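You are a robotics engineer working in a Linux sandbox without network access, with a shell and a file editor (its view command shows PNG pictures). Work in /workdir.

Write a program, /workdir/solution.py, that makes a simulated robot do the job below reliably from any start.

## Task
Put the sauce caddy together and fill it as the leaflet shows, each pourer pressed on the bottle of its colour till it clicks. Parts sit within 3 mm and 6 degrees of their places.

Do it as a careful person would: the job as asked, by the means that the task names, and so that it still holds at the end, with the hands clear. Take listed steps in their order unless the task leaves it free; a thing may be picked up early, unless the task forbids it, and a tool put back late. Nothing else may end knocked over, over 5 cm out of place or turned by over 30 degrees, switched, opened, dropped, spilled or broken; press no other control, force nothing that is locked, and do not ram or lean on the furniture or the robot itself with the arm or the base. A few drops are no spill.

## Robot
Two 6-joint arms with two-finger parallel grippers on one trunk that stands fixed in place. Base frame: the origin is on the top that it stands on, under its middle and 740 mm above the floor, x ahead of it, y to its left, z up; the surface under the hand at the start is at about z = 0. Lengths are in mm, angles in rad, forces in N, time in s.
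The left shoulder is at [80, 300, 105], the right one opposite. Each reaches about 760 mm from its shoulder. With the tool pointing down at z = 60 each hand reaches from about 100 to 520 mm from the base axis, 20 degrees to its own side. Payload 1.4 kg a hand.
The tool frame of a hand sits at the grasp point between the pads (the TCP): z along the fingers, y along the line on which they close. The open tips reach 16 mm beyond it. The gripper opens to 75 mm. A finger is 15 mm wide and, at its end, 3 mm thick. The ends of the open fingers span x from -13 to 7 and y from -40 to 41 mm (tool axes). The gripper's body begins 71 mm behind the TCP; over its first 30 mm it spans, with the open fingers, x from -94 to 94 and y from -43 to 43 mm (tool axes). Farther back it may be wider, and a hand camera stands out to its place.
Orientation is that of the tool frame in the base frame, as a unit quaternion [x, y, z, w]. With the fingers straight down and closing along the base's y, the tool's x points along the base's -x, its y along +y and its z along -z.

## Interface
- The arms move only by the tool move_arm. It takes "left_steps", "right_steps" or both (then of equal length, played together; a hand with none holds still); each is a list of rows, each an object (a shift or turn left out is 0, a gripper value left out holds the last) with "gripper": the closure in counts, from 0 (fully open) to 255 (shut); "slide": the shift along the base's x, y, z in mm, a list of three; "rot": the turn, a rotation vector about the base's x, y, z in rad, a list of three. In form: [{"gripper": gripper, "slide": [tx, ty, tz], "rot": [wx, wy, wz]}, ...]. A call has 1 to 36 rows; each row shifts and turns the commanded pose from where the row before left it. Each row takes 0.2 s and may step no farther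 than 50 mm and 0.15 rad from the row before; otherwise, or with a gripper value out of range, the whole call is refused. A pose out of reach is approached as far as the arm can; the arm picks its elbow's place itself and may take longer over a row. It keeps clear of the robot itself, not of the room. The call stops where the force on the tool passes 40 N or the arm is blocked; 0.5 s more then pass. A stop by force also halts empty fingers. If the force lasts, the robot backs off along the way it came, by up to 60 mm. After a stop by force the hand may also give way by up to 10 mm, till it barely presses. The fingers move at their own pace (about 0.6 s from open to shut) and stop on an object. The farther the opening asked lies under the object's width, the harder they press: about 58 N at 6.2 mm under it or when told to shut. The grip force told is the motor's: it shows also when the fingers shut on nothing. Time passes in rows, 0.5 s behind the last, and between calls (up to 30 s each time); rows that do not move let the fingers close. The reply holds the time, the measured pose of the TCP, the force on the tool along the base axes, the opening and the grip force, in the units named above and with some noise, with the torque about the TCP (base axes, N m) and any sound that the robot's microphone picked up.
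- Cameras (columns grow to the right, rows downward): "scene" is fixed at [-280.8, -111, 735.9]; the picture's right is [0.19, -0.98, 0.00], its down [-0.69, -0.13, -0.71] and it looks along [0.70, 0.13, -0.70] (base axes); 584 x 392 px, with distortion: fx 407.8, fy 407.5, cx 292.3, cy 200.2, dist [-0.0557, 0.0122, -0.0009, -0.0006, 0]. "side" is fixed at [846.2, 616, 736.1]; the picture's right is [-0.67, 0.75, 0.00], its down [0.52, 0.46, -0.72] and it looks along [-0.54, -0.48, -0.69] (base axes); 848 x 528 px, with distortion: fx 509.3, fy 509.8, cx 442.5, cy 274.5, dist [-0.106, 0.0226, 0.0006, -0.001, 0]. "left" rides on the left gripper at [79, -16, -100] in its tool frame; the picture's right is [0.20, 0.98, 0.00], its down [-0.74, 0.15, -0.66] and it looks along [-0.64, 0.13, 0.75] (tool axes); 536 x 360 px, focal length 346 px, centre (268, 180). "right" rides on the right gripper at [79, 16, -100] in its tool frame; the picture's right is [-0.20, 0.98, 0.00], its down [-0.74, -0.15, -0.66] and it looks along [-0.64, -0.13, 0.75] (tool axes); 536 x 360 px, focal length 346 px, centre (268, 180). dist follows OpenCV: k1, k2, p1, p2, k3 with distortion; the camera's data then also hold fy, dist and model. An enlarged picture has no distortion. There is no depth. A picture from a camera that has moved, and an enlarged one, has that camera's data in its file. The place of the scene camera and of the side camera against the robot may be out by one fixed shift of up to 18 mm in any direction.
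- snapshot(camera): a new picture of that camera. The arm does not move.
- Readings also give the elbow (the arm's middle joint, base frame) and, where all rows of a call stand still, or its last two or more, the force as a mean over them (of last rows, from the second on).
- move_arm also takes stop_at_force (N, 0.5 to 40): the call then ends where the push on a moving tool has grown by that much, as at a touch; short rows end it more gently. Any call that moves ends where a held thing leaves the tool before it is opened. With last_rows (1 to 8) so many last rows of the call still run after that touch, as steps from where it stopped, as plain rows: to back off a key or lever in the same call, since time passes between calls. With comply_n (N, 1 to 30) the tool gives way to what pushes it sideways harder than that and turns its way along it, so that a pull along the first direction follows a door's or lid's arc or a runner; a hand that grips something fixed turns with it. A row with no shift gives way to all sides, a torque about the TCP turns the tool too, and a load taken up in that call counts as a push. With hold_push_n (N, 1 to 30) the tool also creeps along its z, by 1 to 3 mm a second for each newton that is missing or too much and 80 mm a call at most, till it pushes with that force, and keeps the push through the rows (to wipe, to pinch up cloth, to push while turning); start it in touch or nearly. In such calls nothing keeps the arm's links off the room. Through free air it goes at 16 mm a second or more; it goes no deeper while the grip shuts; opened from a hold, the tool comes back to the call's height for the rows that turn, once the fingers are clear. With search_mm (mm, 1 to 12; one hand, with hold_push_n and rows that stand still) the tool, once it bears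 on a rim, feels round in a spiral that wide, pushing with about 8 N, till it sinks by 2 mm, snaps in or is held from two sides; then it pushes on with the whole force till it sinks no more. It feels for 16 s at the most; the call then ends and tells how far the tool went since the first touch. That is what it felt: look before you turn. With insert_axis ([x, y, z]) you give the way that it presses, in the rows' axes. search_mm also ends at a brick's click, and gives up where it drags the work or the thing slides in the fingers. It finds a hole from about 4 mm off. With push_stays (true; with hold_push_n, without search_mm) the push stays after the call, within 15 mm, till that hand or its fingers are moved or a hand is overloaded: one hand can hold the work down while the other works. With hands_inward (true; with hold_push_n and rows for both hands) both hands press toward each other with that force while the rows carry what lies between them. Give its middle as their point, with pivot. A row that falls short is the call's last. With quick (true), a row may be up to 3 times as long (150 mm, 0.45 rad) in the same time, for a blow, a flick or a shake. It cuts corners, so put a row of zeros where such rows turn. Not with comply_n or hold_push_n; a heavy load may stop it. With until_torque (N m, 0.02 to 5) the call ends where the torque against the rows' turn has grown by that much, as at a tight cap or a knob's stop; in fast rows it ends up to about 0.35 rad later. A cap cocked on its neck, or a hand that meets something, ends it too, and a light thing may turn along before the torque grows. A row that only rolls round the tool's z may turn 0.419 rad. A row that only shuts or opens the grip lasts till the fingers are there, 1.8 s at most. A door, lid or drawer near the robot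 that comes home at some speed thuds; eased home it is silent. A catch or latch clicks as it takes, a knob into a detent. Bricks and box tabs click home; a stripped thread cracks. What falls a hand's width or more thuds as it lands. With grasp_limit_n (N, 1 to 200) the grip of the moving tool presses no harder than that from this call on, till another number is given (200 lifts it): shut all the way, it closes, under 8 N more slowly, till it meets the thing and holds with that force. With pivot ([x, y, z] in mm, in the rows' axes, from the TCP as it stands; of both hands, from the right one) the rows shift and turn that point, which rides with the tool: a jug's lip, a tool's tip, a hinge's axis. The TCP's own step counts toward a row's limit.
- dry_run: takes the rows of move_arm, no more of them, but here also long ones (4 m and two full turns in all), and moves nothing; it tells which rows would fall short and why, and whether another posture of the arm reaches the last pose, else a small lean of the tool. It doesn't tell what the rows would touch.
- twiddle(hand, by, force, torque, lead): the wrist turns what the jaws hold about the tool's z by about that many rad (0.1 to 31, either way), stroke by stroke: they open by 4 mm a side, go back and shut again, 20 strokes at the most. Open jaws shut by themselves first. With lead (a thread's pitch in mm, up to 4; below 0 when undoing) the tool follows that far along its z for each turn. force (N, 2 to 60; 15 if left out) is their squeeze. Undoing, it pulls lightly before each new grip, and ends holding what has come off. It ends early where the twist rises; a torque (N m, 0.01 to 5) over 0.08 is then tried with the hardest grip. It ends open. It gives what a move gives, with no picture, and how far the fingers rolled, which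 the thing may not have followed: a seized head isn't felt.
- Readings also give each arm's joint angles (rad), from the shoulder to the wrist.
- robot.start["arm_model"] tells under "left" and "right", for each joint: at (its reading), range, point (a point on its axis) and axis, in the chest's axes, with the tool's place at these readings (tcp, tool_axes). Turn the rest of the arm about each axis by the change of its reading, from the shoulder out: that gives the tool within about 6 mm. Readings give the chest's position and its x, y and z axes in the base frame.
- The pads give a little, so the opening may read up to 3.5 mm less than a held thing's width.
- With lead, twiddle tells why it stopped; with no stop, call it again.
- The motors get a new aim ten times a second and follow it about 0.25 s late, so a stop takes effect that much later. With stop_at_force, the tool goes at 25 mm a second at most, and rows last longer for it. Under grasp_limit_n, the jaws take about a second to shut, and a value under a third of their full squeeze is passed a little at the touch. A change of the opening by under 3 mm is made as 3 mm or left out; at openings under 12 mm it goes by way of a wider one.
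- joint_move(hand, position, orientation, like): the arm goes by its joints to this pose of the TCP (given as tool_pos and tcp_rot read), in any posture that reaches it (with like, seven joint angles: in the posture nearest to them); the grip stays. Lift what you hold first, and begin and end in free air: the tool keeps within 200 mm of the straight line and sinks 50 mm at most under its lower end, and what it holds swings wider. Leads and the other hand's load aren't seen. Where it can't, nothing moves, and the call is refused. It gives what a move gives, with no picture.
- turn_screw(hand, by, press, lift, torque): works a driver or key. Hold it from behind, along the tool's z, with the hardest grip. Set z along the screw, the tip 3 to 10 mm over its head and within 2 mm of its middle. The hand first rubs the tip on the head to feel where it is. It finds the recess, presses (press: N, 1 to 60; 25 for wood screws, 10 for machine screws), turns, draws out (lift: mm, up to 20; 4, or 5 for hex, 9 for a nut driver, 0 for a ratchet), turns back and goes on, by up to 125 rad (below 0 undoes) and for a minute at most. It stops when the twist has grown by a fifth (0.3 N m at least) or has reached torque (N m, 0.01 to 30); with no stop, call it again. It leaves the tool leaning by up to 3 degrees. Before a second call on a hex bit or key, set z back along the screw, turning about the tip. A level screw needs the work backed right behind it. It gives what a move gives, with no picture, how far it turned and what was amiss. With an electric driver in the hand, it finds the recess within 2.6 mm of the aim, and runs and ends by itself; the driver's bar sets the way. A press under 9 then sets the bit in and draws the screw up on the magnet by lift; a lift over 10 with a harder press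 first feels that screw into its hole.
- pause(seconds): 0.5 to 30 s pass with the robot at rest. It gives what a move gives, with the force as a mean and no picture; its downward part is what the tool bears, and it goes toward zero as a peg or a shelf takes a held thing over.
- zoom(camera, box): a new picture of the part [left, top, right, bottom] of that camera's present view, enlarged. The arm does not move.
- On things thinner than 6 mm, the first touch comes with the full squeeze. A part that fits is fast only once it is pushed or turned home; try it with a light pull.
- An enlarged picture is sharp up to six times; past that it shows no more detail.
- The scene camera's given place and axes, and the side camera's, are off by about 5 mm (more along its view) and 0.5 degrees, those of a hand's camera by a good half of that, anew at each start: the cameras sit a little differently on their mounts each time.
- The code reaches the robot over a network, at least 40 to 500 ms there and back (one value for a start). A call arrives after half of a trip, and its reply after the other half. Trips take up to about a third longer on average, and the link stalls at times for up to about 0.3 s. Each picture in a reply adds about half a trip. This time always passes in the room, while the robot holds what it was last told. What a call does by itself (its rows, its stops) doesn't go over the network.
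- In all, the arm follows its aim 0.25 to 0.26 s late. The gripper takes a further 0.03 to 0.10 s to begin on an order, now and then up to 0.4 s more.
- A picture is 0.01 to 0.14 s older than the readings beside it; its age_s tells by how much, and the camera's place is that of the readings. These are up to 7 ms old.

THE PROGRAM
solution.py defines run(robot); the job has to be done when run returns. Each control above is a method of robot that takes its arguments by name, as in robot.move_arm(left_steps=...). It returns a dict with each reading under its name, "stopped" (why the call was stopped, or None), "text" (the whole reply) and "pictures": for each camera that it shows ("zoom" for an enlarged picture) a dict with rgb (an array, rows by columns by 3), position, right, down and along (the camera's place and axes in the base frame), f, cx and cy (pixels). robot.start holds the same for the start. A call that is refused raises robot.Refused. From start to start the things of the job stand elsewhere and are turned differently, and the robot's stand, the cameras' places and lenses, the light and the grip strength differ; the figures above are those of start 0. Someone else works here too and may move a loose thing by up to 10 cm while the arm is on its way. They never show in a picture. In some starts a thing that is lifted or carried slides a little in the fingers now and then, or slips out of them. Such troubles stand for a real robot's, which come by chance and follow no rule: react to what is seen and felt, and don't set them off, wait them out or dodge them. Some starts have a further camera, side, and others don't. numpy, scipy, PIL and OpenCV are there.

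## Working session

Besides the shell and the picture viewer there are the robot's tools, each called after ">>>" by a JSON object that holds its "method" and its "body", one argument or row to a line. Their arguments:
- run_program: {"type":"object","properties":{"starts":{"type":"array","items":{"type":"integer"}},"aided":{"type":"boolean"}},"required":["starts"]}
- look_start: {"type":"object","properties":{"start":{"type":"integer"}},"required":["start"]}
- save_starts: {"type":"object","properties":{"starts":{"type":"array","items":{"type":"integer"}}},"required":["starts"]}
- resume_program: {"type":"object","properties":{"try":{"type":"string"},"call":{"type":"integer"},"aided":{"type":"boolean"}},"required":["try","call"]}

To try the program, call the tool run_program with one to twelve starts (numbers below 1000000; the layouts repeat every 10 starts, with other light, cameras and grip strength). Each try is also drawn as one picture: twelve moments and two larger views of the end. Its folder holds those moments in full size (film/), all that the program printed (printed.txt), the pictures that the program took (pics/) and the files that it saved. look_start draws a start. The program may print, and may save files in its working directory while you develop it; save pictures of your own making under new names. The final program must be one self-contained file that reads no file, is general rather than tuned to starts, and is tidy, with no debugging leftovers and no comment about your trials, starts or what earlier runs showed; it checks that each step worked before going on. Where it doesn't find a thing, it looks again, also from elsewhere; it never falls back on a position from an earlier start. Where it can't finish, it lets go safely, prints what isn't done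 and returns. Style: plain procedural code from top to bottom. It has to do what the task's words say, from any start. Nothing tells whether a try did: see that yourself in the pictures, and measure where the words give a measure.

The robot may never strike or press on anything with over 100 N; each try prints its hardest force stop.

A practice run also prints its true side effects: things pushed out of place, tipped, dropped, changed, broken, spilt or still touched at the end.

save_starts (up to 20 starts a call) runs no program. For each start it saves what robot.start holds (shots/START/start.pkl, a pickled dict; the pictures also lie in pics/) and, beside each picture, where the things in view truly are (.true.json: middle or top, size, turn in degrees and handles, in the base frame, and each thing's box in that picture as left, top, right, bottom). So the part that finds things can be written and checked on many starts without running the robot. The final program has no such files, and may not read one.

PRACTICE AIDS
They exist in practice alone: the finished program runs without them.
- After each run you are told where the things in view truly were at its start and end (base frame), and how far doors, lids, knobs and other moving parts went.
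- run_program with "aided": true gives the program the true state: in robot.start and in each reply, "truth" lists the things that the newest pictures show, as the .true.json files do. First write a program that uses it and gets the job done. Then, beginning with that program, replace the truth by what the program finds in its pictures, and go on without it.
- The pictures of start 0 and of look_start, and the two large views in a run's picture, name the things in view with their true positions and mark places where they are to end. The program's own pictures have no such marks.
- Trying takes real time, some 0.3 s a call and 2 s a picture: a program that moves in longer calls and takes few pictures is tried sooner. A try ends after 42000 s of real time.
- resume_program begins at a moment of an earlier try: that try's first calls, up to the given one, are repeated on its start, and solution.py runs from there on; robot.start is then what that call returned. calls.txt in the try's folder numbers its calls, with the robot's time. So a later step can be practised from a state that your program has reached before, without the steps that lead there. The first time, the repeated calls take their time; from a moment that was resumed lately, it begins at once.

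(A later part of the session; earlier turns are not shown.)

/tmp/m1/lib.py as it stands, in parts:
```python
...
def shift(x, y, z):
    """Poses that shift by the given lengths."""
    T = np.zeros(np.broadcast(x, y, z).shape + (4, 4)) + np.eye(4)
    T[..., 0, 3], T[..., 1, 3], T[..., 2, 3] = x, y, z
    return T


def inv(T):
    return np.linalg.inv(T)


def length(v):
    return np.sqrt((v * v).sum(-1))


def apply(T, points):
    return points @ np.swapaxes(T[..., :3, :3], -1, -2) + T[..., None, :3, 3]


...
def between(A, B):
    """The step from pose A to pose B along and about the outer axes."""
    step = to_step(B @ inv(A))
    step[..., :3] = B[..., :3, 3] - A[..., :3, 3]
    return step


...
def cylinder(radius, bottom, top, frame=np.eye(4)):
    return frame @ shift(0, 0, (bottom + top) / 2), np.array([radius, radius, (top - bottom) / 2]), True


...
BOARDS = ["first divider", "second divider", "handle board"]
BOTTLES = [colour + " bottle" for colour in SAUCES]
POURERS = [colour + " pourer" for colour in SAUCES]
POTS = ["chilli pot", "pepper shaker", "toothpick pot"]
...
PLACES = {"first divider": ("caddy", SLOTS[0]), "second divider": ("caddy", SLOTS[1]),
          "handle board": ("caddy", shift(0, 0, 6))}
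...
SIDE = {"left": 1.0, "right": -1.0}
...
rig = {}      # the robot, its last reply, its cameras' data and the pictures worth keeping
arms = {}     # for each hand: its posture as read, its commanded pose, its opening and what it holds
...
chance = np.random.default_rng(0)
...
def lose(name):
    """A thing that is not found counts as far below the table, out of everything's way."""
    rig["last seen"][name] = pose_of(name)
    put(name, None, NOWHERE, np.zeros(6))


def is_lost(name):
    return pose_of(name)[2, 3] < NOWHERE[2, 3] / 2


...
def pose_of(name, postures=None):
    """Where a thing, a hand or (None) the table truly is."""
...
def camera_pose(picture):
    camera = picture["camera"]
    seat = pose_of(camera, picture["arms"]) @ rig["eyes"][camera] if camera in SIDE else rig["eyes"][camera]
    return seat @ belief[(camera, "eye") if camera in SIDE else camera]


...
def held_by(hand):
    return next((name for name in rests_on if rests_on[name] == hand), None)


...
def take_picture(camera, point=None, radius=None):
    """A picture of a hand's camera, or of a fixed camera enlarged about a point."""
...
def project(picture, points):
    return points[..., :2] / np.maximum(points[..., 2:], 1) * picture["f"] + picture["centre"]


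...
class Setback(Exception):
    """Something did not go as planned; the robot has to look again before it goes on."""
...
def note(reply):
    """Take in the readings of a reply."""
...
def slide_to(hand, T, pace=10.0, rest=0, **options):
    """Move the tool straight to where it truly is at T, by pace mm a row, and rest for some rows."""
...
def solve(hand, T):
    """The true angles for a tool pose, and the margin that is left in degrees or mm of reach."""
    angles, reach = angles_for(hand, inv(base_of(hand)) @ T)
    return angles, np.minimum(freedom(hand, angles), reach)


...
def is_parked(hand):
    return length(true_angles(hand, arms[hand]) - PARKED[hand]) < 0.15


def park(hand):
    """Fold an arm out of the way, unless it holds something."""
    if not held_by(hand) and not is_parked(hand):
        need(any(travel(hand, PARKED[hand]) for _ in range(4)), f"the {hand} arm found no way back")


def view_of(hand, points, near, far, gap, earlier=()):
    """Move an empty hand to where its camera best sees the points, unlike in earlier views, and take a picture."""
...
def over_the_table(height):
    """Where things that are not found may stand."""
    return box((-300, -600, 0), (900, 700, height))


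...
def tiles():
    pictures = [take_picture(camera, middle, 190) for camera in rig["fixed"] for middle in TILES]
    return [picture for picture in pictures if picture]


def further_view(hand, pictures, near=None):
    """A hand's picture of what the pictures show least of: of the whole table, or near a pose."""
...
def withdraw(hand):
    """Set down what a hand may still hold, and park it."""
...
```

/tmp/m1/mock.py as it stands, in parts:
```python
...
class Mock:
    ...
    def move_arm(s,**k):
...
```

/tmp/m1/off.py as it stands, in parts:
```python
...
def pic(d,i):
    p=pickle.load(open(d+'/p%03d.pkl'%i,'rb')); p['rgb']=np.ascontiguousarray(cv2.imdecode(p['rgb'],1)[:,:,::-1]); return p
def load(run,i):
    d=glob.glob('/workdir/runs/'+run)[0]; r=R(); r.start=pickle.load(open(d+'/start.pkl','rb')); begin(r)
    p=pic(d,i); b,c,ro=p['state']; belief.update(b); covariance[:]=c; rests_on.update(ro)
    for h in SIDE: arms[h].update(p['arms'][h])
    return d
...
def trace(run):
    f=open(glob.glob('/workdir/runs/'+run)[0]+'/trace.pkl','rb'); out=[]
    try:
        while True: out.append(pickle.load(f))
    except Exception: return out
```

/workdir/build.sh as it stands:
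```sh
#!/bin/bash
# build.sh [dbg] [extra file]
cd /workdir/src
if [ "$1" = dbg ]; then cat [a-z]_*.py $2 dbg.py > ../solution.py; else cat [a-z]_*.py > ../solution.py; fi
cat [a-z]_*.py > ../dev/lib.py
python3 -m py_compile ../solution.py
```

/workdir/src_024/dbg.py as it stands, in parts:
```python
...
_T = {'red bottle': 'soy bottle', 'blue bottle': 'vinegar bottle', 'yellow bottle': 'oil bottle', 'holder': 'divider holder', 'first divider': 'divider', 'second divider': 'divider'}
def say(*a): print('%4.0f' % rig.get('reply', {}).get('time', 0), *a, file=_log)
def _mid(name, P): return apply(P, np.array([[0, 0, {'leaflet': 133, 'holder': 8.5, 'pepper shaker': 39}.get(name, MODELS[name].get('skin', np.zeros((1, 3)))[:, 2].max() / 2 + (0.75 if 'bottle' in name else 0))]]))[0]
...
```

View /workdir/m.png

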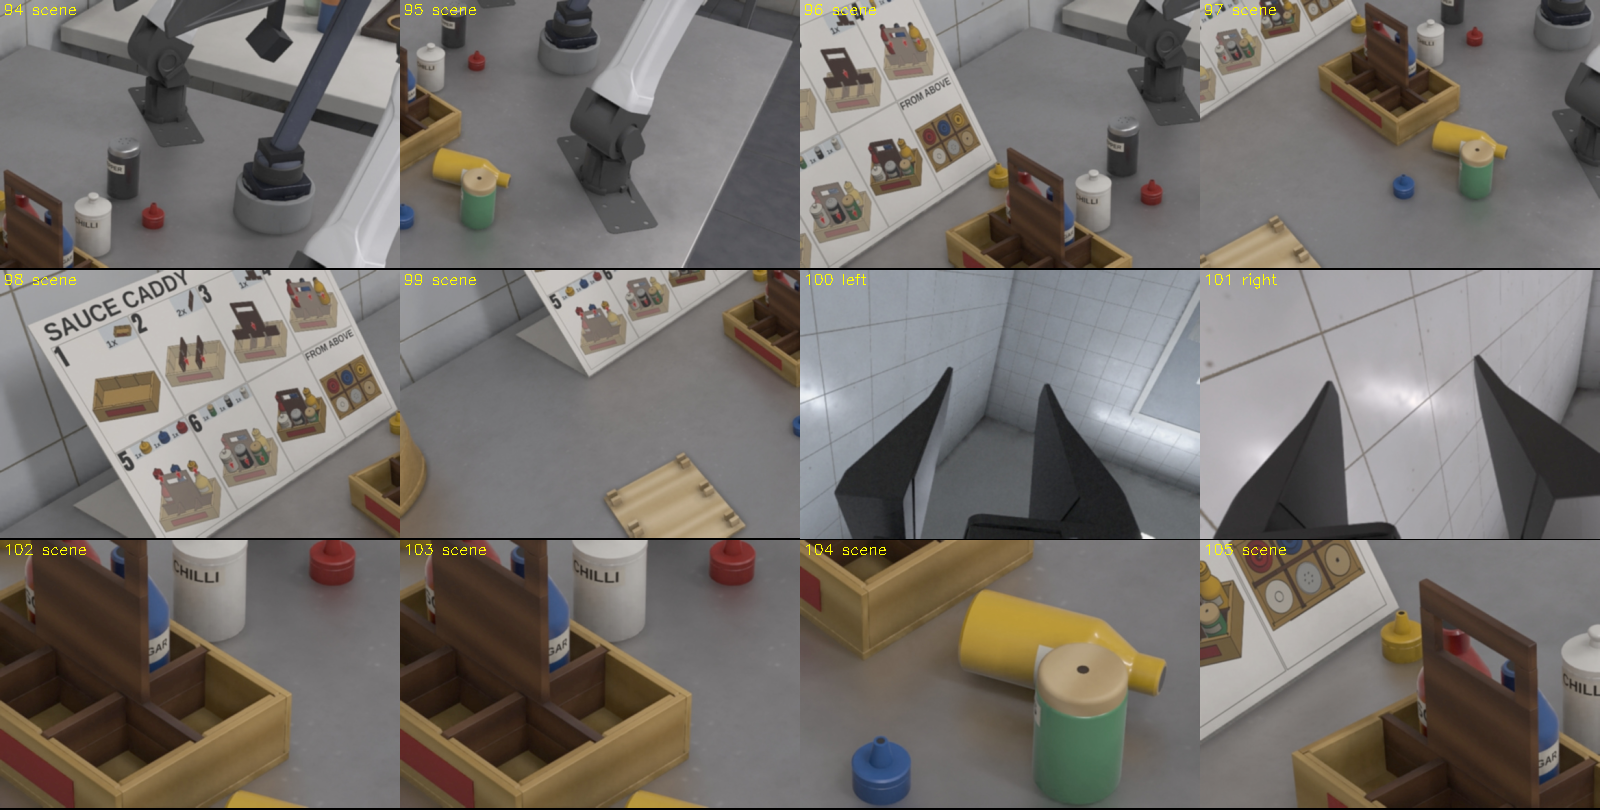

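```bash
cd /workdir; cat > src/extra_spill.py <<'EOF'


# ---- DEV: forced mid-travel drops; COLLECT = only take pictures and skip the part
COLLECT = True
SPILLS = {10: BOARDS + POTS, 11: BOARDS[1:] + BOTTLES, 12: BOTTLES + POTS, 13: POURERS + POTS, 14: BOTTLES + POTS, 15: POURERS + POTS, 16: BOARDS[2:] + BOTTLES + POTS[:1]}
_spill = dict(armed=None, done=set(), skip=set(), junk=[], rng=None)
_lead_in0 = lead_in
def lead_in(name, carrier, place):
    if name in SPILLS.get(_S, ()) and name not in _spill['done'] and carrier is not None: _spill['armed'] = name
    return _lead_in0(name, carrier, place)
_send0 = send
def send(hand, poses, **options):
    name = _spill['armed']
    if not name or held_by(hand) != name or len(poses) < 6: return _send0(hand, poses, **options)
    _spill['rng'] = _spill['rng'] or np.random.default_rng(_S + globals().get('SEED', 0)); _spill['armed'] = None; _spill['done'].add(name)
    k = int(len(poses) * min(1, _spill['rng'].uniform(0.2, 1.1))) - 1
    if k > 30: _send0(hand, poses[:k - 30]); poses = poses[k - 30:]; k = 30
    part = np.array([arms[hand]['aim'], *poses[:k + 3]])
    rows = [{"slide": s[:3].tolist(), "rot": s[3:].tolist()} for s in between(part[:-1], part[1:])] + [{}, {}]
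    rows[k]['gripper'] = 0
    note(rig['robot'].move_arm(**{hand + '_steps': rows})); arms[hand]['aim'] = part[-1]
    say('DROP', name, 'from', pose_of(name)[:3, 3], 'row', k, 'of', len(poses))
    lose(name)
    raise Setback(f"the {name} slipped out")
def _where(name):
    rig['robot'].snapshot(camera='scene'); t = list(_truth['now'])
    if 'side' in rig['fixed']: rig['robot'].snapshot(camera='side'); t += _truth['now']
    c = [x for x in t if x['name'] == _T.get(name, name)]
    known = [_mid(n, pose_of(n)) for n in BOARDS[:2] if n != name and not is_lost(n)] + [j[0][:3, 3] for j in _spill['junk']]
    if 'divider' in name and c: return max(c, key=lambda x: min(length((np.array(x['centre']) - k)[:2]) for k in known))
    return c[0] if c else None
_obstacles0 = obstacles
def obstacles(*a, **k): return _obstacles0(*a, **k) + _spill['junk']
def _skip(name):
    t = _where(name); say('SKIP', name, t and {k: t[k] for k in ('centre', 'yaw', 'tilt')}); _spill['skip'].add(name)
    if t: _spill['junk'].append(cylinder(20, -t['centre'][2], t['centre'][2], shift(*t['centre'])))
    if not is_lost(name): lose(name)
_recover0 = recover
def recover():
    names = [n for n in _spill['done'] if is_lost(n) and n not in _spill['skip']]
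    for n in names: say('RESTS', n, _where(n))
    if not COLLECT or not names: return _recover0()
    name = names[0]; hand = [h for h in SIDE if not is_parked(h)][0]
    raised = shift(0, 0, 50) @ pose_of(hand)
    if raised[2, 3] < 220 and solve(hand, raised)[1] > 1: slide_to(hand, raised)
    rig['unknown'] = [over_the_table(100)]
    for h in SIDE: park(h)
    ids = [len(_pics)]; pics = tiles(); t = _where(name); ids.append(len(_pics))
    for h in SIDE: pics += filter(None, [further_view(h, pics, rig['last seen'][name])])
    ids.append(len(_pics))
    if t:
        c = np.array(t['centre'], float); park('right')
        pics += filter(None, [take_picture(cam, c, length(np.array(t['size'])) / 2 + 30) for cam in rig['fixed']])
        for h in ('left', 'left', 'right', 'right'): pics += filter(None, [view_of(h, c + chance.normal(0, 15, (40, 3)) * (1, 1, 0.3), 170, 380, 30, pics)])
    ids.append(len(_pics)); rig['unknown'] = []
    pickle.dump(dict(name=name, ids=ids, truth=t, last=rig['last seen'][name]), open('drop_%s.pkl' % name.replace(' ', '_'), 'wb'))
    _skip(name); raise _Skipped()
class _Skipped(Exception): pass
_find_all0 = find_all
def find_all(names, *a): return _find_all0([n for n in names if n not in _spill['skip']], *a)
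_fit0 = fit
def fit(name):
    if name in _spill['skip'] or PLACES[name][0] in _spill['skip']: return
    try: _fit0(name)
    except _Skipped: pass
    except Setback as s:
        say('FAILED', name, s)
        for h in SIDE: withdraw(h)
        _skip(name)
_inspect0 = inspect
def inspect(): return [] if _spill['skip'] else _inspect0()
EOF
./build.sh dbg extra_spill.py; python3 - <<'EOF'
import json,glob
j=json.load(open(glob.glob('/workdir/shots/0/pics/*scene*.true.json')[0])); j=j if isinstance(j,list) else j.get('things',j); print(j[3])
EOF
```

```text
{'name': 'handle board', 'centre': [560.0, 333.0, 80.0], 'size': [176.0, 6.0, 150.0], 'yaw': -157.0, 'tilt': 0, 'foot_top_z': [5.0, 155.0], 'box': [189, 131, 200, 181]}
```

>>> {"method": "run_program", "body": {
  "starts": [10,11,12,13,14,15,16],
  "aided": true
}}

```text
start 10: the program ran to its end; ended at 1928 s after 1650 calls; force stops 0; side effects: none; picture: runs/026_start10/film.png
truly, at the start (base frame, mm): caddy middle [515.0, 100.0, 23.0], turned 48.0 degrees; divider middle [514.0, 443.0, 25.0], turned -157.0 degrees; divider middle [537.0, 388.0, 25.0], turned -157.0 degrees; handle board middle [560.0, 333.0, 80.0], turned -157.0 degrees; soy bottle middle [426.0, -61.0, 52.0], turned 59.0 degrees; vinegar bottle middle [196.0, -35.0, 52.0], turned 80.0 degrees; oil bottle middle [136.0, -142.0, 52.0], turned -58.0 degrees; chilli pot middle [23.0, 153.0, 39.0], turned -118.0 degrees; pepper shaker middle [165.0, 55.0, 39.0], turned -43.0 degrees; toothpick pot middle [301.0, 27.0, 35.0], turned -32.0 degrees; red pourer middle [290.0, 288.0, 15.0], turned -61.0 degrees; blue pourer middle [153.0, 206.0, 15.0], turned -45.0 degrees; yellow pourer middle [342.0, -16.0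, 15.0], turned -40.0 degrees; divider holder middle [537.0, 388.0, 9.0], turned -157.0 degrees; leaflet middle [610.0, -106.0, 133.0], turned -135.0 degrees
truly, at the end (base frame, mm): caddy middle [402.0, 187.0, 23.0], turned 19.0 degrees; divider middle [345.0, 168.0, 29.0], turned 109.0 degrees; divider middle [432.0, 329.0, 6.0], turned 178.0 degrees; handle board middle [387.0, 209.0, 51.0], turned -160.0 degrees; soy bottle middle [310.0, -197.0, 52.0], turned -169.0 degrees; vinegar bottle middle [486.0, 169.0, 71.0], turned 92.0 degrees; oil bottle middle [449.0, 234.0, 58.0], turned 31.0 degrees; chilli pot middle [121.0, 85.0, 22.0], turned 3.0 degrees; pepper shaker middle [232.0, 168.0, 22.0], turned -88.0 degrees; toothpick pot middle [229.0, 57.0, 22.0], turned -14.0 degrees; red pourer middle [290.0, 288.0, 15.0], turned -61.0 degrees; blue pourer middle [153.0, 206.0, 15.0], turned -45.0 degrees; yellow pourer middle [449.0, 234.0, 112.0], turned -1.0 degrees
Not done: first divider, second divider, handle board, red bottle, blue bottle, red pourer, blue pourer, chilli pot, pepper shaker, toothpick pot

start 11: the program ran to its end; ended at 3300 s after 3720 calls; force stops 0; side effects: none; picture: runs/026_start11/film.png
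truly, at the start (base frame, mm): caddy middle [453.0, -60.0, 23.0], turned 30.0 degrees; divider middle [747.0, -49.0, 25.0], turned 166.0 degrees; divider middle [732.0, -108.0, 25.0], turned 166.0 degrees; handle board middle [717.0, -166.0, 80.0], turned 166.0 degrees; soy bottle middle [89.0, -8.0, 52.0], turned -177.0 degrees; vinegar bottle middle [249.0, 49.0, 52.0], turned -118.0 degrees; oil bottle middle [201.0, -106.0, 52.0], turned -159.0 degrees; chilli pot middle [273.0, -204.0, 39.0], turned -128.0 degrees; pepper shaker middle [365.0, 96.0, 39.0], turned 12.0 degrees; toothpick pot middle [71.0, -101.0, 35.0], turned -26.0 degrees; red pourer middle [272.0, 159.0, 15.0], turned 152.0 degrees; blue pourer middle [544.0, 77.0, 15.0], turned 118.0 degrees; yellow pourer middle [272.0, -36.0, 15.0], turned 123.0 degrees; leaflet middle [514.0, -360.0, 133.0], turned -178.0 degrees; divider holder middle [732.0, -108.0, 9.0], turned 166.0 degrees
truly, at the end (base frame, mm): caddy middle [364.0, -98.0, 23.0], turned 34.0 degrees; divider middle [340.0, -114.0, 26.0], turned -56.0 degrees; divider middle [648.0, -82.0, 23.0], turned -150.0 degrees; handle board middle [401.0, -100.0, 36.0], turned -146.0 degrees; soy bottle middle [197.0, -105.0, 22.0], turned -83.0 degrees; vinegar bottle middle [250.0, 53.0, 52.0], turned -122.0 degrees; oil bottle middle [199.0, -162.0, 52.0], turned -174.0 degrees; chilli pot middle [331.0, -155.0, 45.0], turned -143.0 degrees; pepper shaker middle [205.0, -26.0, 22.0], turned -28.0 degrees; toothpick pot middle [237.0, -223.0, 35.0], turned -70.0 degrees; red pourer middle [272.0, 159.0, 15.0], turned 152.0 degrees; blue pourer middle [544.0, 77.0, 15.0], turned 118.0 degrees; yellow pourer middle [320.0, 42.0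, 15.0], turned 122.0 degrees
Not done: second divider, handle board, red bottle, blue bottle, yellow bottle, red pourer, blue pourer, yellow pourer, pepper shaker, toothpick pot

start 12: the program ran to its end; ended at 840 s after 669 calls; force stops 0; side effects: none; picture: runs/026_start12/film.png
truly, at the start (base frame, mm): caddy middle [334.0, 119.0, 23.0], turned 121.0 degrees; divider middle [508.0, 488.0, 25.0], turned -153.0 degrees; divider middle [535.0, 435.0, 25.0], turned -153.0 degrees; handle board middle [562.0, 381.0, 80.0], turned -153.0 degrees; soy bottle middle [436.0, 13.0, 52.0], turned 124.0 degrees; vinegar bottle middle [53.0, -70.0, 52.0], turned -40.0 degrees; oil bottle middle [455.0, 277.0, 52.0], turned 172.0 degrees; chilli pot middle [246.0, 28.0, 39.0], turned 139.0 degrees; pepper shaker middle [178.0, -92.0, 39.0], turned 116.0 degrees; toothpick pot middle [255.0, 328.0, 35.0], turned 64.0 degrees; red pourer middle [158.0, -10.0, 15.0], turned -81.0 degrees; blue pourer middle [348.0, 323.0, 15.0], turned 151.0 degrees; yellow pourer middle [351.0, -93.0, 15.0], turned 53.0 degrees; leaflet middle [567.0, -70.0, 133.0], turned -137.0 degrees; divider holder middle [535.0, 435.0, 9.0], turned -153.0 degrees
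truly, at the end (base frame, mm): caddy middle [336.0, 119.0, 23.0], turned 121.0 degrees; divider middle [351.0, 94.0, 26.0], turned -149.0 degrees; divider middle [321.0, 145.0, 26.0], turned -149.0 degrees; handle board middle [336.0, 120.0, 81.0], turned 121.0 degrees; soy bottle middle [454.0, -34.0, 45.0], turned 137.0 degrees; vinegar bottle middle [311.0, 109.0, 90.0], turned -159.0 degrees; oil bottle middle [482.0, 370.0, 22.0], turned 28.0 degrees; chilli pot middle [286.0, -11.0, 39.0], turned 157.0 degrees; pepper shaker middle [570.0, 96.0, 22.0], turned -21.0 degrees; toothpick pot middle [279.0, 248.0, 22.0], turned -125.0 degrees; red pourer middle [158.0, -10.0, 15.0], turned -81.0 degrees; blue pourer middle [275.0, 454.0, 15.0], turned 129.0 degrees; yellow pourer middle [351.0, -93.0, 15.0], turned 53.0 degrees
Not done: red bottle, blue bottle, yellow bottle, red pourer, blue pourer, yellow pourer, chilli pot, pepper shaker, toothpick pot

start 13: the program ran to its end; ended at 1272 s after 763 calls; force stops 0; side effects: none; picture: runs/026_start13/film.png
truly, at the start (base frame, mm): caddy middle [437.0, 26.0, 23.0], turned -89.0 degrees; divider middle [715.0, 93.0, 25.0], turned 166.0 degrees; divider middle [701.0, 34.0, 25.0], turned 166.0 degrees; handle board middle [686.0, -24.0, 80.0], turned 166.0 degrees; soy bottle middle [306.0, -21.0, 52.0], turned 30.0 degrees; vinegar bottle middle [316.0, 73.0, 52.0], turned 111.0 degrees; oil bottle middle [211.0, -113.0, 52.0], turned -89.0 degrees; chilli pot middle [384.0, 201.0, 39.0], turned -35.0 degrees; pepper shaker middle [232.0, 119.0, 39.0], turned -113.0 degrees; toothpick pot middle [21.0, -151.0, 35.0], turned -124.0 degrees; red pourer middle [1.0, 92.0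, 15.0], turned -65.0 degrees; blue pourer middle [160.0, 131.0, 15.0], turned 91.0 degrees; yellow pourer middle [185.0, 4.0, 15.0], turned -152.0 degrees; leaflet middle [354.0, -351.0, 133.0], turned -174.0 degrees; divider holder middle [701.0, 34.0, 9.0], turned 166.0 degrees
truly, at the end (base frame, mm): caddy middle [395.0, -125.0, 23.0], turned -171.0 degrees; divider middle [425.0, -121.0, 26.0], turned 99.0 degrees; divider middle [366.0, -130.0, 26.0], turned 99.0 degrees; handle board middle [395.0, -125.0, 81.0], turned -171.0 degrees; soy bottle middle [458.0, -146.0, 58.0], turned 0.0 degrees; vinegar bottle middle [398.0, -155.0, 58.0], turned 100.0 degrees; oil bottle middle [342.0, -163.0, 58.0], turned -120.0 degrees; chilli pot middle [408.0, 198.0, 22.0], turned 13.0 degrees; pepper shaker middle [239.0, 113.0, 39.0], turned -115.0 degrees; toothpick pot middle [335.0, -102.0, 41.0], turned -166.0 degrees; red pourer middle [518.0, -178.0, 12.0], turned -160.0 degrees; blue pourer middle [409.0, -204.0, 15.0], turned 14.0 degrees; yellow pourer middle [108.0, -196.0, 15.0], turned 3.0 degrees; leaflet middle [354.0, -351.0, 133.0], turned -174.0 degrees
Not done: red pourer, blue pourer, yellow pourer, chilli pot, pepper shaker, toothpick pot

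start 14: the program ran to its end; ended at 794 s after 584 calls; force stops 0; side effects: none; picture: runs/026_start14/film.png
truly, at the start (base frame, mm): caddy middle [404.0, -106.0, 23.0], turned 50.0 degrees; divider middle [637.0, 119.0, 25.0], turned 176.0 degrees; divider middle [633.0, 59.0, 25.0], turned 176.0 degrees; handle board middle [629.0, -1.0, 80.0], turned 176.0 degrees; soy bottle middle [28.0, 104.0, 52.0], turned -68.0 degrees; vinegar bottle middle [242.0, -210.0, 52.0], turned -19.0 degrees; oil bottle middle [213.0, -121.0, 52.0], turned -84.0 degrees; chilli pot middle [190.0, 15.0, 39.0], turned 32.0 degrees; pepper shaker middle [46.0, -101.0, 39.0], turned -23.0 degrees; toothpick pot middle [347.0, 115.0, 35.0], turned -76.0 degrees; red pourer middle [258.0, 86.0, 15.0], turned -36.0 degrees; blue pourer middle [179.0, 78.0, 15.0], turned -166.0 degrees; yellow pourer middle [489.0, 119.0, 15.0], turned 116.0 degrees; leaflet middle [521.0, -377.0, 133.0], turned -176.0 degrees; divider holder middle [633.0, 59.0, 9.0], turned 176.0 degrees
truly, at the end (base frame, mm): caddy middle [320.0, -87.0, 23.0], turned 71.0 degrees; divider middle [310.0, -114.0, 26.0], turned 161.0 degrees; divider middle [330.0, -59.0, 26.0], turned 161.0 degrees; handle board middle [321.0, -87.0, 81.0], turned 71.0 degrees; soy bottle middle [289.0, -158.0, 68.0], turned 70.0 degrees; vinegar bottle middle [190.0, -167.0, 52.0], turned 114.0 degrees; oil bottle middle [297.0, 10.0, 98.0], turned -39.0 degrees; chilli pot middle [349.0, -170.0, 85.0], turned -58.0 degrees; pepper shaker middle [481.0, -108.0, 22.0], turned -81.0 degrees; toothpick pot middle [500.0, 110.0, 22.0], turned -123.0 degrees; red pourer middle [258.0, 86.0,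 15.0], turned -36.0 degrees; blue pourer middle [179.0, 78.0, 15.0], turned -166.0 degrees; yellow pourer middle [506.0, 149.0, 15.0], turned 115.0 degrees
Not done: red bottle, blue bottle, yellow bottle, red pourer, blue pourer, yellow pourer, chilli pot, pepper shaker, toothpick pot

start 15: the program ran to its end; ended at 946 s after 662 calls; force stops 0; side effects: none; picture: runs/026_start15/film.png
truly, at the start (base frame, mm): caddy middle [428.0, 27.0, 23.0], turned -177.0 degrees; divider middle [640.0, 167.0, 25.0], turned -158.0 degrees; divider middle [662.0, 112.0, 25.0], turned -158.0 degrees; handle board middle [685.0, 56.0, 80.0], turned -158.0 degrees; soy bottle middle [289.0, -153.0, 52.0], turned -91.0 degrees; vinegar bottle middle [190.0, -256.0, 52.0], turned 95.0 degrees; oil bottle middle [201.0, -113.0, 52.0], turned 130.0 degrees; chilli pot middle [235.0, 41.0, 39.0], turned -162.0 degrees; pepper shaker middle [88.0, 87.0, 39.0], turned -136.0 degrees; toothpick pot middle [283.0, -57.0, 35.0], turned -60.0 degrees; red pourer middle [316.0, 301.0, 15.0], turned 126.0 degrees; blue pourer middle [410.0, 210.0, 15.0], turned -11.0 degrees; yellow pourer middle [204.0, -50.0, 15.0], turned 98.0 degrees; leaflet middle [567.0, -286.0, 133.0], turned -172.0 degrees; divider holder middle [662.0, 112.0, 9.0], turned -158.0 degrees
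truly, at the end (base frame, mm): caddy middle [356.0, 68.0, 23.0], turned 109.0 degrees; divider middle [366.0, 40.0, 26.0], turned -160.0 degrees; divider middle [346.0, 96.0, 26.0], turned -161.0 degrees; handle board middle [356.0, 69.0, 81.0], turned 109.0 degrees; soy bottle middle [348.0, 4.0, 58.0], turned -81.0 degrees; vinegar bottle middle [328.0, 58.0, 58.0], turned 164.0 degrees; oil bottle middle [307.0, 114.0, 58.0], turned 150.0 degrees; chilli pot middle [284.0, 1.0, 22.0], turned -151.0 degrees; pepper shaker middle [471.0, 191.0, 22.0], turned -69.0 degrees; toothpick pot middle [346.0, -128.0, 22.0], turned -136.0 degrees; red pourer middle [233.0, 129.0, 12.0], turned 51.0 degrees; yellow pourer middle [129.0, 61.0, 12.0], turned 45.0 degrees
Not done: red pourer, blue pourer, yellow pourer, chilli pot, pepper shaker, toothpick pot

start 16: the program ran to its end; ended at 3290 s after 3191 calls; force stops 0; side effects: none; picture: runs/026_start16/film.png
truly, at the start (base frame, mm): caddy middle [455.0, 135.0, 23.0], turned 41.0 degrees; divider middle [491.0, 481.0, 25.0], turned -146.0 degrees; divider middle [525.0, 431.0, 25.0], turned -146.0 degrees; handle board middle [558.0, 381.0, 80.0], turned -146.0 degrees; soy bottle middle [146.0, 165.0, 52.0], turned -23.0 degrees; vinegar bottle middle [348.0, -230.0, 52.0], turned 59.0 degrees; oil bottle middle [172.0, -4.0, 52.0], turned 85.0 degrees; chilli pot middle [211.0, 58.0, 39.0], turned 53.0 degrees; pepper shaker middle [380.0, 323.0, 39.0], turned 126.0 degrees; toothpick pot middle [455.0, -185.0, 35.0], turned 93.0 degrees; red pourer middle [66.0, 147.0, 15.0], turned -40.0 degrees; blue pourer middle [345.0, 28.0, 15.0], turned -77.0 degrees; yellow pourer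 middle [420.0, -123.0, 15.0], turned 139.0 degrees; divider holder middle [525.0, 431.0, 9.0], turned -146.0 degrees; leaflet middle [689.0, -2.0, 133.0], turned -143.0 degrees
truly, at the end (base frame, mm): caddy middle [393.0, 181.0, 23.0], turned -5.0 degrees; divider middle [364.0, 184.0, 26.0], turned 85.0 degrees; divider middle [422.0, 179.0, 26.0], turned 85.0 degrees; handle board middle [421.0, 61.0, 34.0], turned -177.0 degrees; soy bottle middle [241.0, 153.0, 22.0], turned 36.0 degrees; vinegar bottle middle [275.0, -289.0, 22.0], turned -99.0 degrees; oil bottle middle [325.0, -30.0, 22.0], turned -121.0 degrees; chilli pot middle [335.0, 51.0, 22.0], turned -31.0 degrees; pepper shaker middle [208.0, 34.0, 22.0], turned -4.0 degrees; toothpick pot middle [457.0, 195.0, 28.0], turned 171.0 degrees; red pourer middle [66.0, 147.0, 15.0], turned -40.0 degrees; blue pourer middle [373.0, 25.0, 15.0], turned -87.0 degrees; yellow pourer middle [499.0, -132.0, 15.0], turned 149.0 degrees
Not done: handle board, red bottle, blue bottle, yellow bottle, red pourer, blue pourer, yellow pourer, chilli pot, pepper shaker, toothpick pot
```

```bash
cd /workdir; python3 - <<'EOF'
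import pickle,glob,numpy as np
for f in sorted(glob.glob('runs/026_*/drop_*.pkl')):
    d=pickle.load(open(f,'rb')); t=d['truth']
    print(f.split('/')[1][4:], '%-15s'%d['name'], d['ids'], 'from',d['last'][:3,3].round(), t and (t['centre'],'yaw',t['yaw'],'tilt',t['tilt'],'dist %.0f'%np.hypot(*(d['last'][:2,3]-t['centre'][:2]))))
EOF
grep -h -E "FAILED|Traceback" runs/026_*/dbg.txt | cut -c1-120
```

```text
start10 chilli pot      [580, 592, 594, 600] from [ 62. 120.  89.] ([121.0, 85.0, 22.0], 'yaw', 3.0, 'tilt', 89, 'dist 68')
start10 first divider   [51, 63, 65, 71] from [328. 179.  61.] ([324.0, 197.0, 50.0], 'yaw', 110.0, 'tilt', 26, 'dist 18')
start10 handle board    [95, 107, 109, 115] from [358. 187.  61.] ([323.0, 224.0, 52.0], 'yaw', -158.0, 'tilt', 82, 'dist 51')
start10 pepper shaker   [601, 613, 615, 620] from [371. 126.  82.] ([232.0, 168.0, 22.0], 'yaw', -88.0, 'tilt', 90, 'dist 145')
start10 second divider  [74, 86, 88, 92] from [434. 341.  85.] ([432.0, 329.0, 6.0], 'yaw', 178.0, 'tilt', 90, 'dist 12')
start10 toothpick pot   [642, 654, 656, 662] from [249.  29.  52.] ([229.0, 57.0, 22.0], 'yaw', -14.0, 'tilt', 90, 'dist 34')
start11 blue bottle     [135, 146, 148, 154] from [262.  27.  38.] ([250.0, 49.0, 52.0], 'yaw', -118.0, 'tilt', 0, 'dist 25')
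start11 handle board    [91, 102, 104, 110] from [408. -97.  86.] ([403.0, -95.0, 36.0], 'yaw', -146.0, 'tilt', 111, 'dist 6')
start11 red bottle      [115, 126, 128, 134] from [281. -91.  77.] ([206.0, -29.0, 22.0], 'yaw', 29.0, 'tilt', 90, 'dist 97')
start11 second divider  [69, 80, 82, 88] from [ 550. -113.   52.] ([571.0, -126.0, 24.0], 'yaw', -149.0, 'tilt', 5, 'dist 24')
start11 yellow bottle   [155, 166, 168, 174] from [ 215. -113.   76.] ([209.0, -109.0, 52.0], 'yaw', 178.0, 'tilt', 0, 'dist 7')
start12 blue bottle     [162, 174, 176, 182] from [296. 104.  61.] ([311.0, 110.0, 90.0], 'yaw', -159.0, 'tilt', 19, 'dist 16')
start12 chilli pot      [204, 216, 218, 224] from [319.  -0. 102.] ([286.0, -11.0, 39.0], 'yaw', 157.0, 'tilt', 0, 'dist 35')
start12 pepper shaker   [225, 237, 239, 245] from [377.  33. 137.] ([570.0, 96.0, 22.0], 'yaw', -21.0, 'tilt', 90, 'dist 203')
start12 red bottle      [141, 153, 155, 161] from [404.  19. 100.] ([454.0, -33.0, 45.0], 'yaw', 134.0, 'tilt', 58, 'dist 72')
start12 toothpick pot   [246, 258, 260, 266] from [294. 271.  88.] ([279.0, 248.0, 22.0], 'yaw', -125.0, 'tilt', 90, 'dist 28')
start12 yellow bottle   [183, 195, 197, 203] from [312. 308.  90.] ([341.0, 294.0, 22.0], 'yaw', -151.0, 'tilt', 90, 'dist 32')
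start13 blue pourer     [175, 187, 189, 195] from [ 400. -161.  126.] ([331.0, -223.0, 15.0], 'yaw', 14.0, 'tilt', 90, 'dist 93')
start13 chilli pot      [215, 227, 229, 235] from [442.  81.  60.] ([408.0, 198.0, 22.0], 'yaw', 13.0, 'tilt', 89, 'dist 122')
start13 pepper shaker   [236, 248, 250, 256] from [286.  72.  37.] ([239.0, 113.0, 39.0], 'yaw', -115.0, 'tilt', 0, 'dist 62')
start13 red pourer      [154, 166, 168, 174] from [ 459. -152.  124.] ([518.0, -178.0, 12.0], 'yaw', -160.0, 'tilt', 128, 'dist 65')
start13 toothpick pot   [257, 269, 271, 277] from [330. -98.  60.] ([335.0, -102.0, 41.0], 'yaw', -166.0, 'tilt', 0, 'dist 7')
start13 yellow pourer   [196, 208, 210, 214] from [ 340. -170.  124.] ([108.0, -196.0, 15.0], 'yaw', 3.0, 'tilt', 90, 'dist 234')
start14 blue bottle     [121, 133, 135, 141] from [ 201. -157.   94.] ([190.0, -167.0, 52.0], 'yaw', 114.0, 'tilt', 0, 'dist 15')
start14 chilli pot      [163, 175, 177, 183] from [ 343. -152.   63.] ([349.0, -170.0, 85.0], 'yaw', -58.0, 'tilt', 0, 'dist 18')
start14 pepper shaker   [184, 196, 198, 203] from [ 379. -100.   78.] ([481.0, -108.0, 22.0], 'yaw', -81.0, 'tilt', 90, 'dist 102')
start14 red bottle      [100, 112, 114, 120] from [ 271. -129.   64.] ([289.0, -158.0, 68.0], 'yaw', 70.0, 'tilt', 69, 'dist 34')
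start14 toothpick pot   [204, 216, 218, 224] from [382.  -9.  73.] ([500.0, 110.0, 22.0], 'yaw', -123.0, 'tilt', 90, 'dist 167')
start14 yellow bottle   [142, 154, 156, 162] from [312. -13.  70.] ([297.0, 11.0, 98.0], 'yaw', -39.0, 'tilt', 0, 'dist 28')
start15 blue pourer     [139, 150, 152, 158] from [311.  56. 137.] ([248.0, 102.0, 15.0], 'yaw', -159.0, 'tilt', 0, 'dist 78')
start15 chilli pot      [179, 190, 192, 198] from [266.  28. 116.] ([284.0, 1.0, 22.0], 'yaw', -151.0, 'tilt', 89, 'dist 33')
start15 pepper shaker   [199, 210, 212, 218] from [397. 129. 156.] ([471.0, 191.0, 22.0], 'yaw', -69.0, 'tilt', 90, 'dist 97')
start15 red pourer      [119, 130, 132, 138] from [327.  14. 152.] ([226.0, 93.0, 12.0], 'yaw', 151.0, 'tilt', 128, 'dist 129')
start15 toothpick pot   [219, 230, 232, 238] from [341. -61.  97.] ([346.0, -128.0, 22.0], 'yaw', -136.0, 'tilt', 90, 'dist 67')
start15 yellow pourer   [159, 170, 172, 178] from [241.  31. 123.] ([129.0, 61.0, 12.0], 'yaw', 45.0, 'tilt', 128, 'dist 116')
start16 blue bottle     [119, 131, 133, 139] from [389. -63. 105.] ([309.0, -76.0, 22.0], 'yaw', 57.0, 'tilt', 90, 'dist 81')
start16 chilli pot      [161, 173, 175, 181] from [316. 152.  74.] ([284.0, 81.0, 22.0], 'yaw', 146.0, 'tilt', 89, 'dist 78')
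start16 handle board    [77, 89, 91, 97] from [385. 187.  75.] ([429.0, 136.0, 49.0], 'yaw', -179.0, 'tilt', 90, 'dist 68')
start16 red bottle      [98, 110, 112, 118] from [289. 222.  73.] ([212.0, 129.0, 22.0], 'yaw', -143.0, 'tilt', 90, 'dist 120')
start16 yellow bottle   [140, 152, 154, 160] from [339. 117. 116.] ([331.0, 1.0, 22.0], 'yaw', 51.0, 'tilt', 90, 'dist 117')
 860 FAILED red bottle the red bottle met something
1191 FAILED blue bottle the blue bottle can't be set down as it is held
2027 FAILED pepper shaker the pepper shaker does not go in
3278 FAILED toothpick pot the toothpick pot does not go in
2361 FAILED pepper shaker the pepper shaker does not go in
3255 FAILED toothpick pot the toothpick pot can't be set down as it is held
```

```bash
cd /workdir/dev; cat > t50.py <<'EOF'
from off import *
import sys
for run,name in (('026_start12','oil bottle'),('026_start16','vinegar bottle'),('026_start13','blue pourer'),('026_start15','blue pourer'),('026_start15','red pourer'),('026_start11','soy bottle'),('026_start16','oil bottle'),('026_start16','soy bottle'),('026_start16','chilli pot')):
    o=[];last=None
    for n,st,k,r in trace(run):
        for t in r.get('truth',[]):
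            if t['name']==name and t['tilt']>45 or (t['name']==name and last is not None):
                if last is None or length(np.array(t['centre'])-last)>3: o.append('%d:%s'%(r['time'],','.join('%d'%x for x in t['centre']))); last=np.array(t['centre'])
    print(run,name,' '.join(o[:22]))
EOF
python3 t50.py
```

```text
026_start12 oil bottle 598:341,294,22 795:445,351,22 798:482,370,22
026_start16 vinegar bottle 481:309,-76,22 556:289,-195,22 560:275,-289,22
026_start13 blue pourer 913:336,-221,15 920:331,-223,15 992:411,-203,15
026_start15 blue pourer 
026_start15 red pourer 550:226,97,12 558:226,93,12 629:233,129,12
026_start11 soy bottle 482:206,-29,22 607:242,-5,22 609:232,-11,22 2036:241,-3,23 2045:225,-14,24 2049:197,-105,22
026_start16 oil bottle 556:339,10,22 560:331,1,22 627:297,-77,22 630:279,-107,22 2573:308,-58,22 2575:325,-30,22
026_start16 soy bottle 404:208,126,22 407:212,129,22 2370:252,161,22 2374:241,153,22
026_start16 chilli pot 627:284,81,22 2370:315,63,22 2374:328,54,22 2467:345,45,22 2469:341,46,22 3226:338,49,22 3227:335,51,22
```

```bash
cd /workdir/dev; cat > t51.py <<'EOF'
# contact sheet of the drop samples: one close view each
from off import *
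import sys
lib.say=lambda *a:None
ims=[]
for f in sorted(glob.glob('/workdir/runs/026_*/drop_*.pkl')):
    D=pickle.load(open(f,'rb')); run=f.split('/')[-2]; d=load(run,D['ids'][3]-1); c=np.array(D['truth']['centre'],float)
    p=pic(d,D['ids'][3]-3); q=apply(inv(camera_pose(p)),c[None]); px=project(p,q)[0]; r=p['f']*(length(np.array(D['truth']['size']))/2+30)/q[0,2]; k=100/r
    im=cv2.warpAffine(p['rgb'][:,:,::-1],np.array([[k,0,100-k*px[0]],[0,k,100-k*px[1]]]),(200,200)); im=np.clip(255*(im/255.)**.75,0,255).astype('u1')
    cv2.putText(im,'%d %s %s'%(len(ims),run[-2:],D['name'][:9]),(2,12),0,.45,(0,255,255)); ims.append(im)
cv2.imwrite('/workdir/m.png',np.vstack([np.hstack(ims[i:i+8]) for i in range(0,40,8)]))
EOF
python3 t51.py
```

```text
(no output)
```

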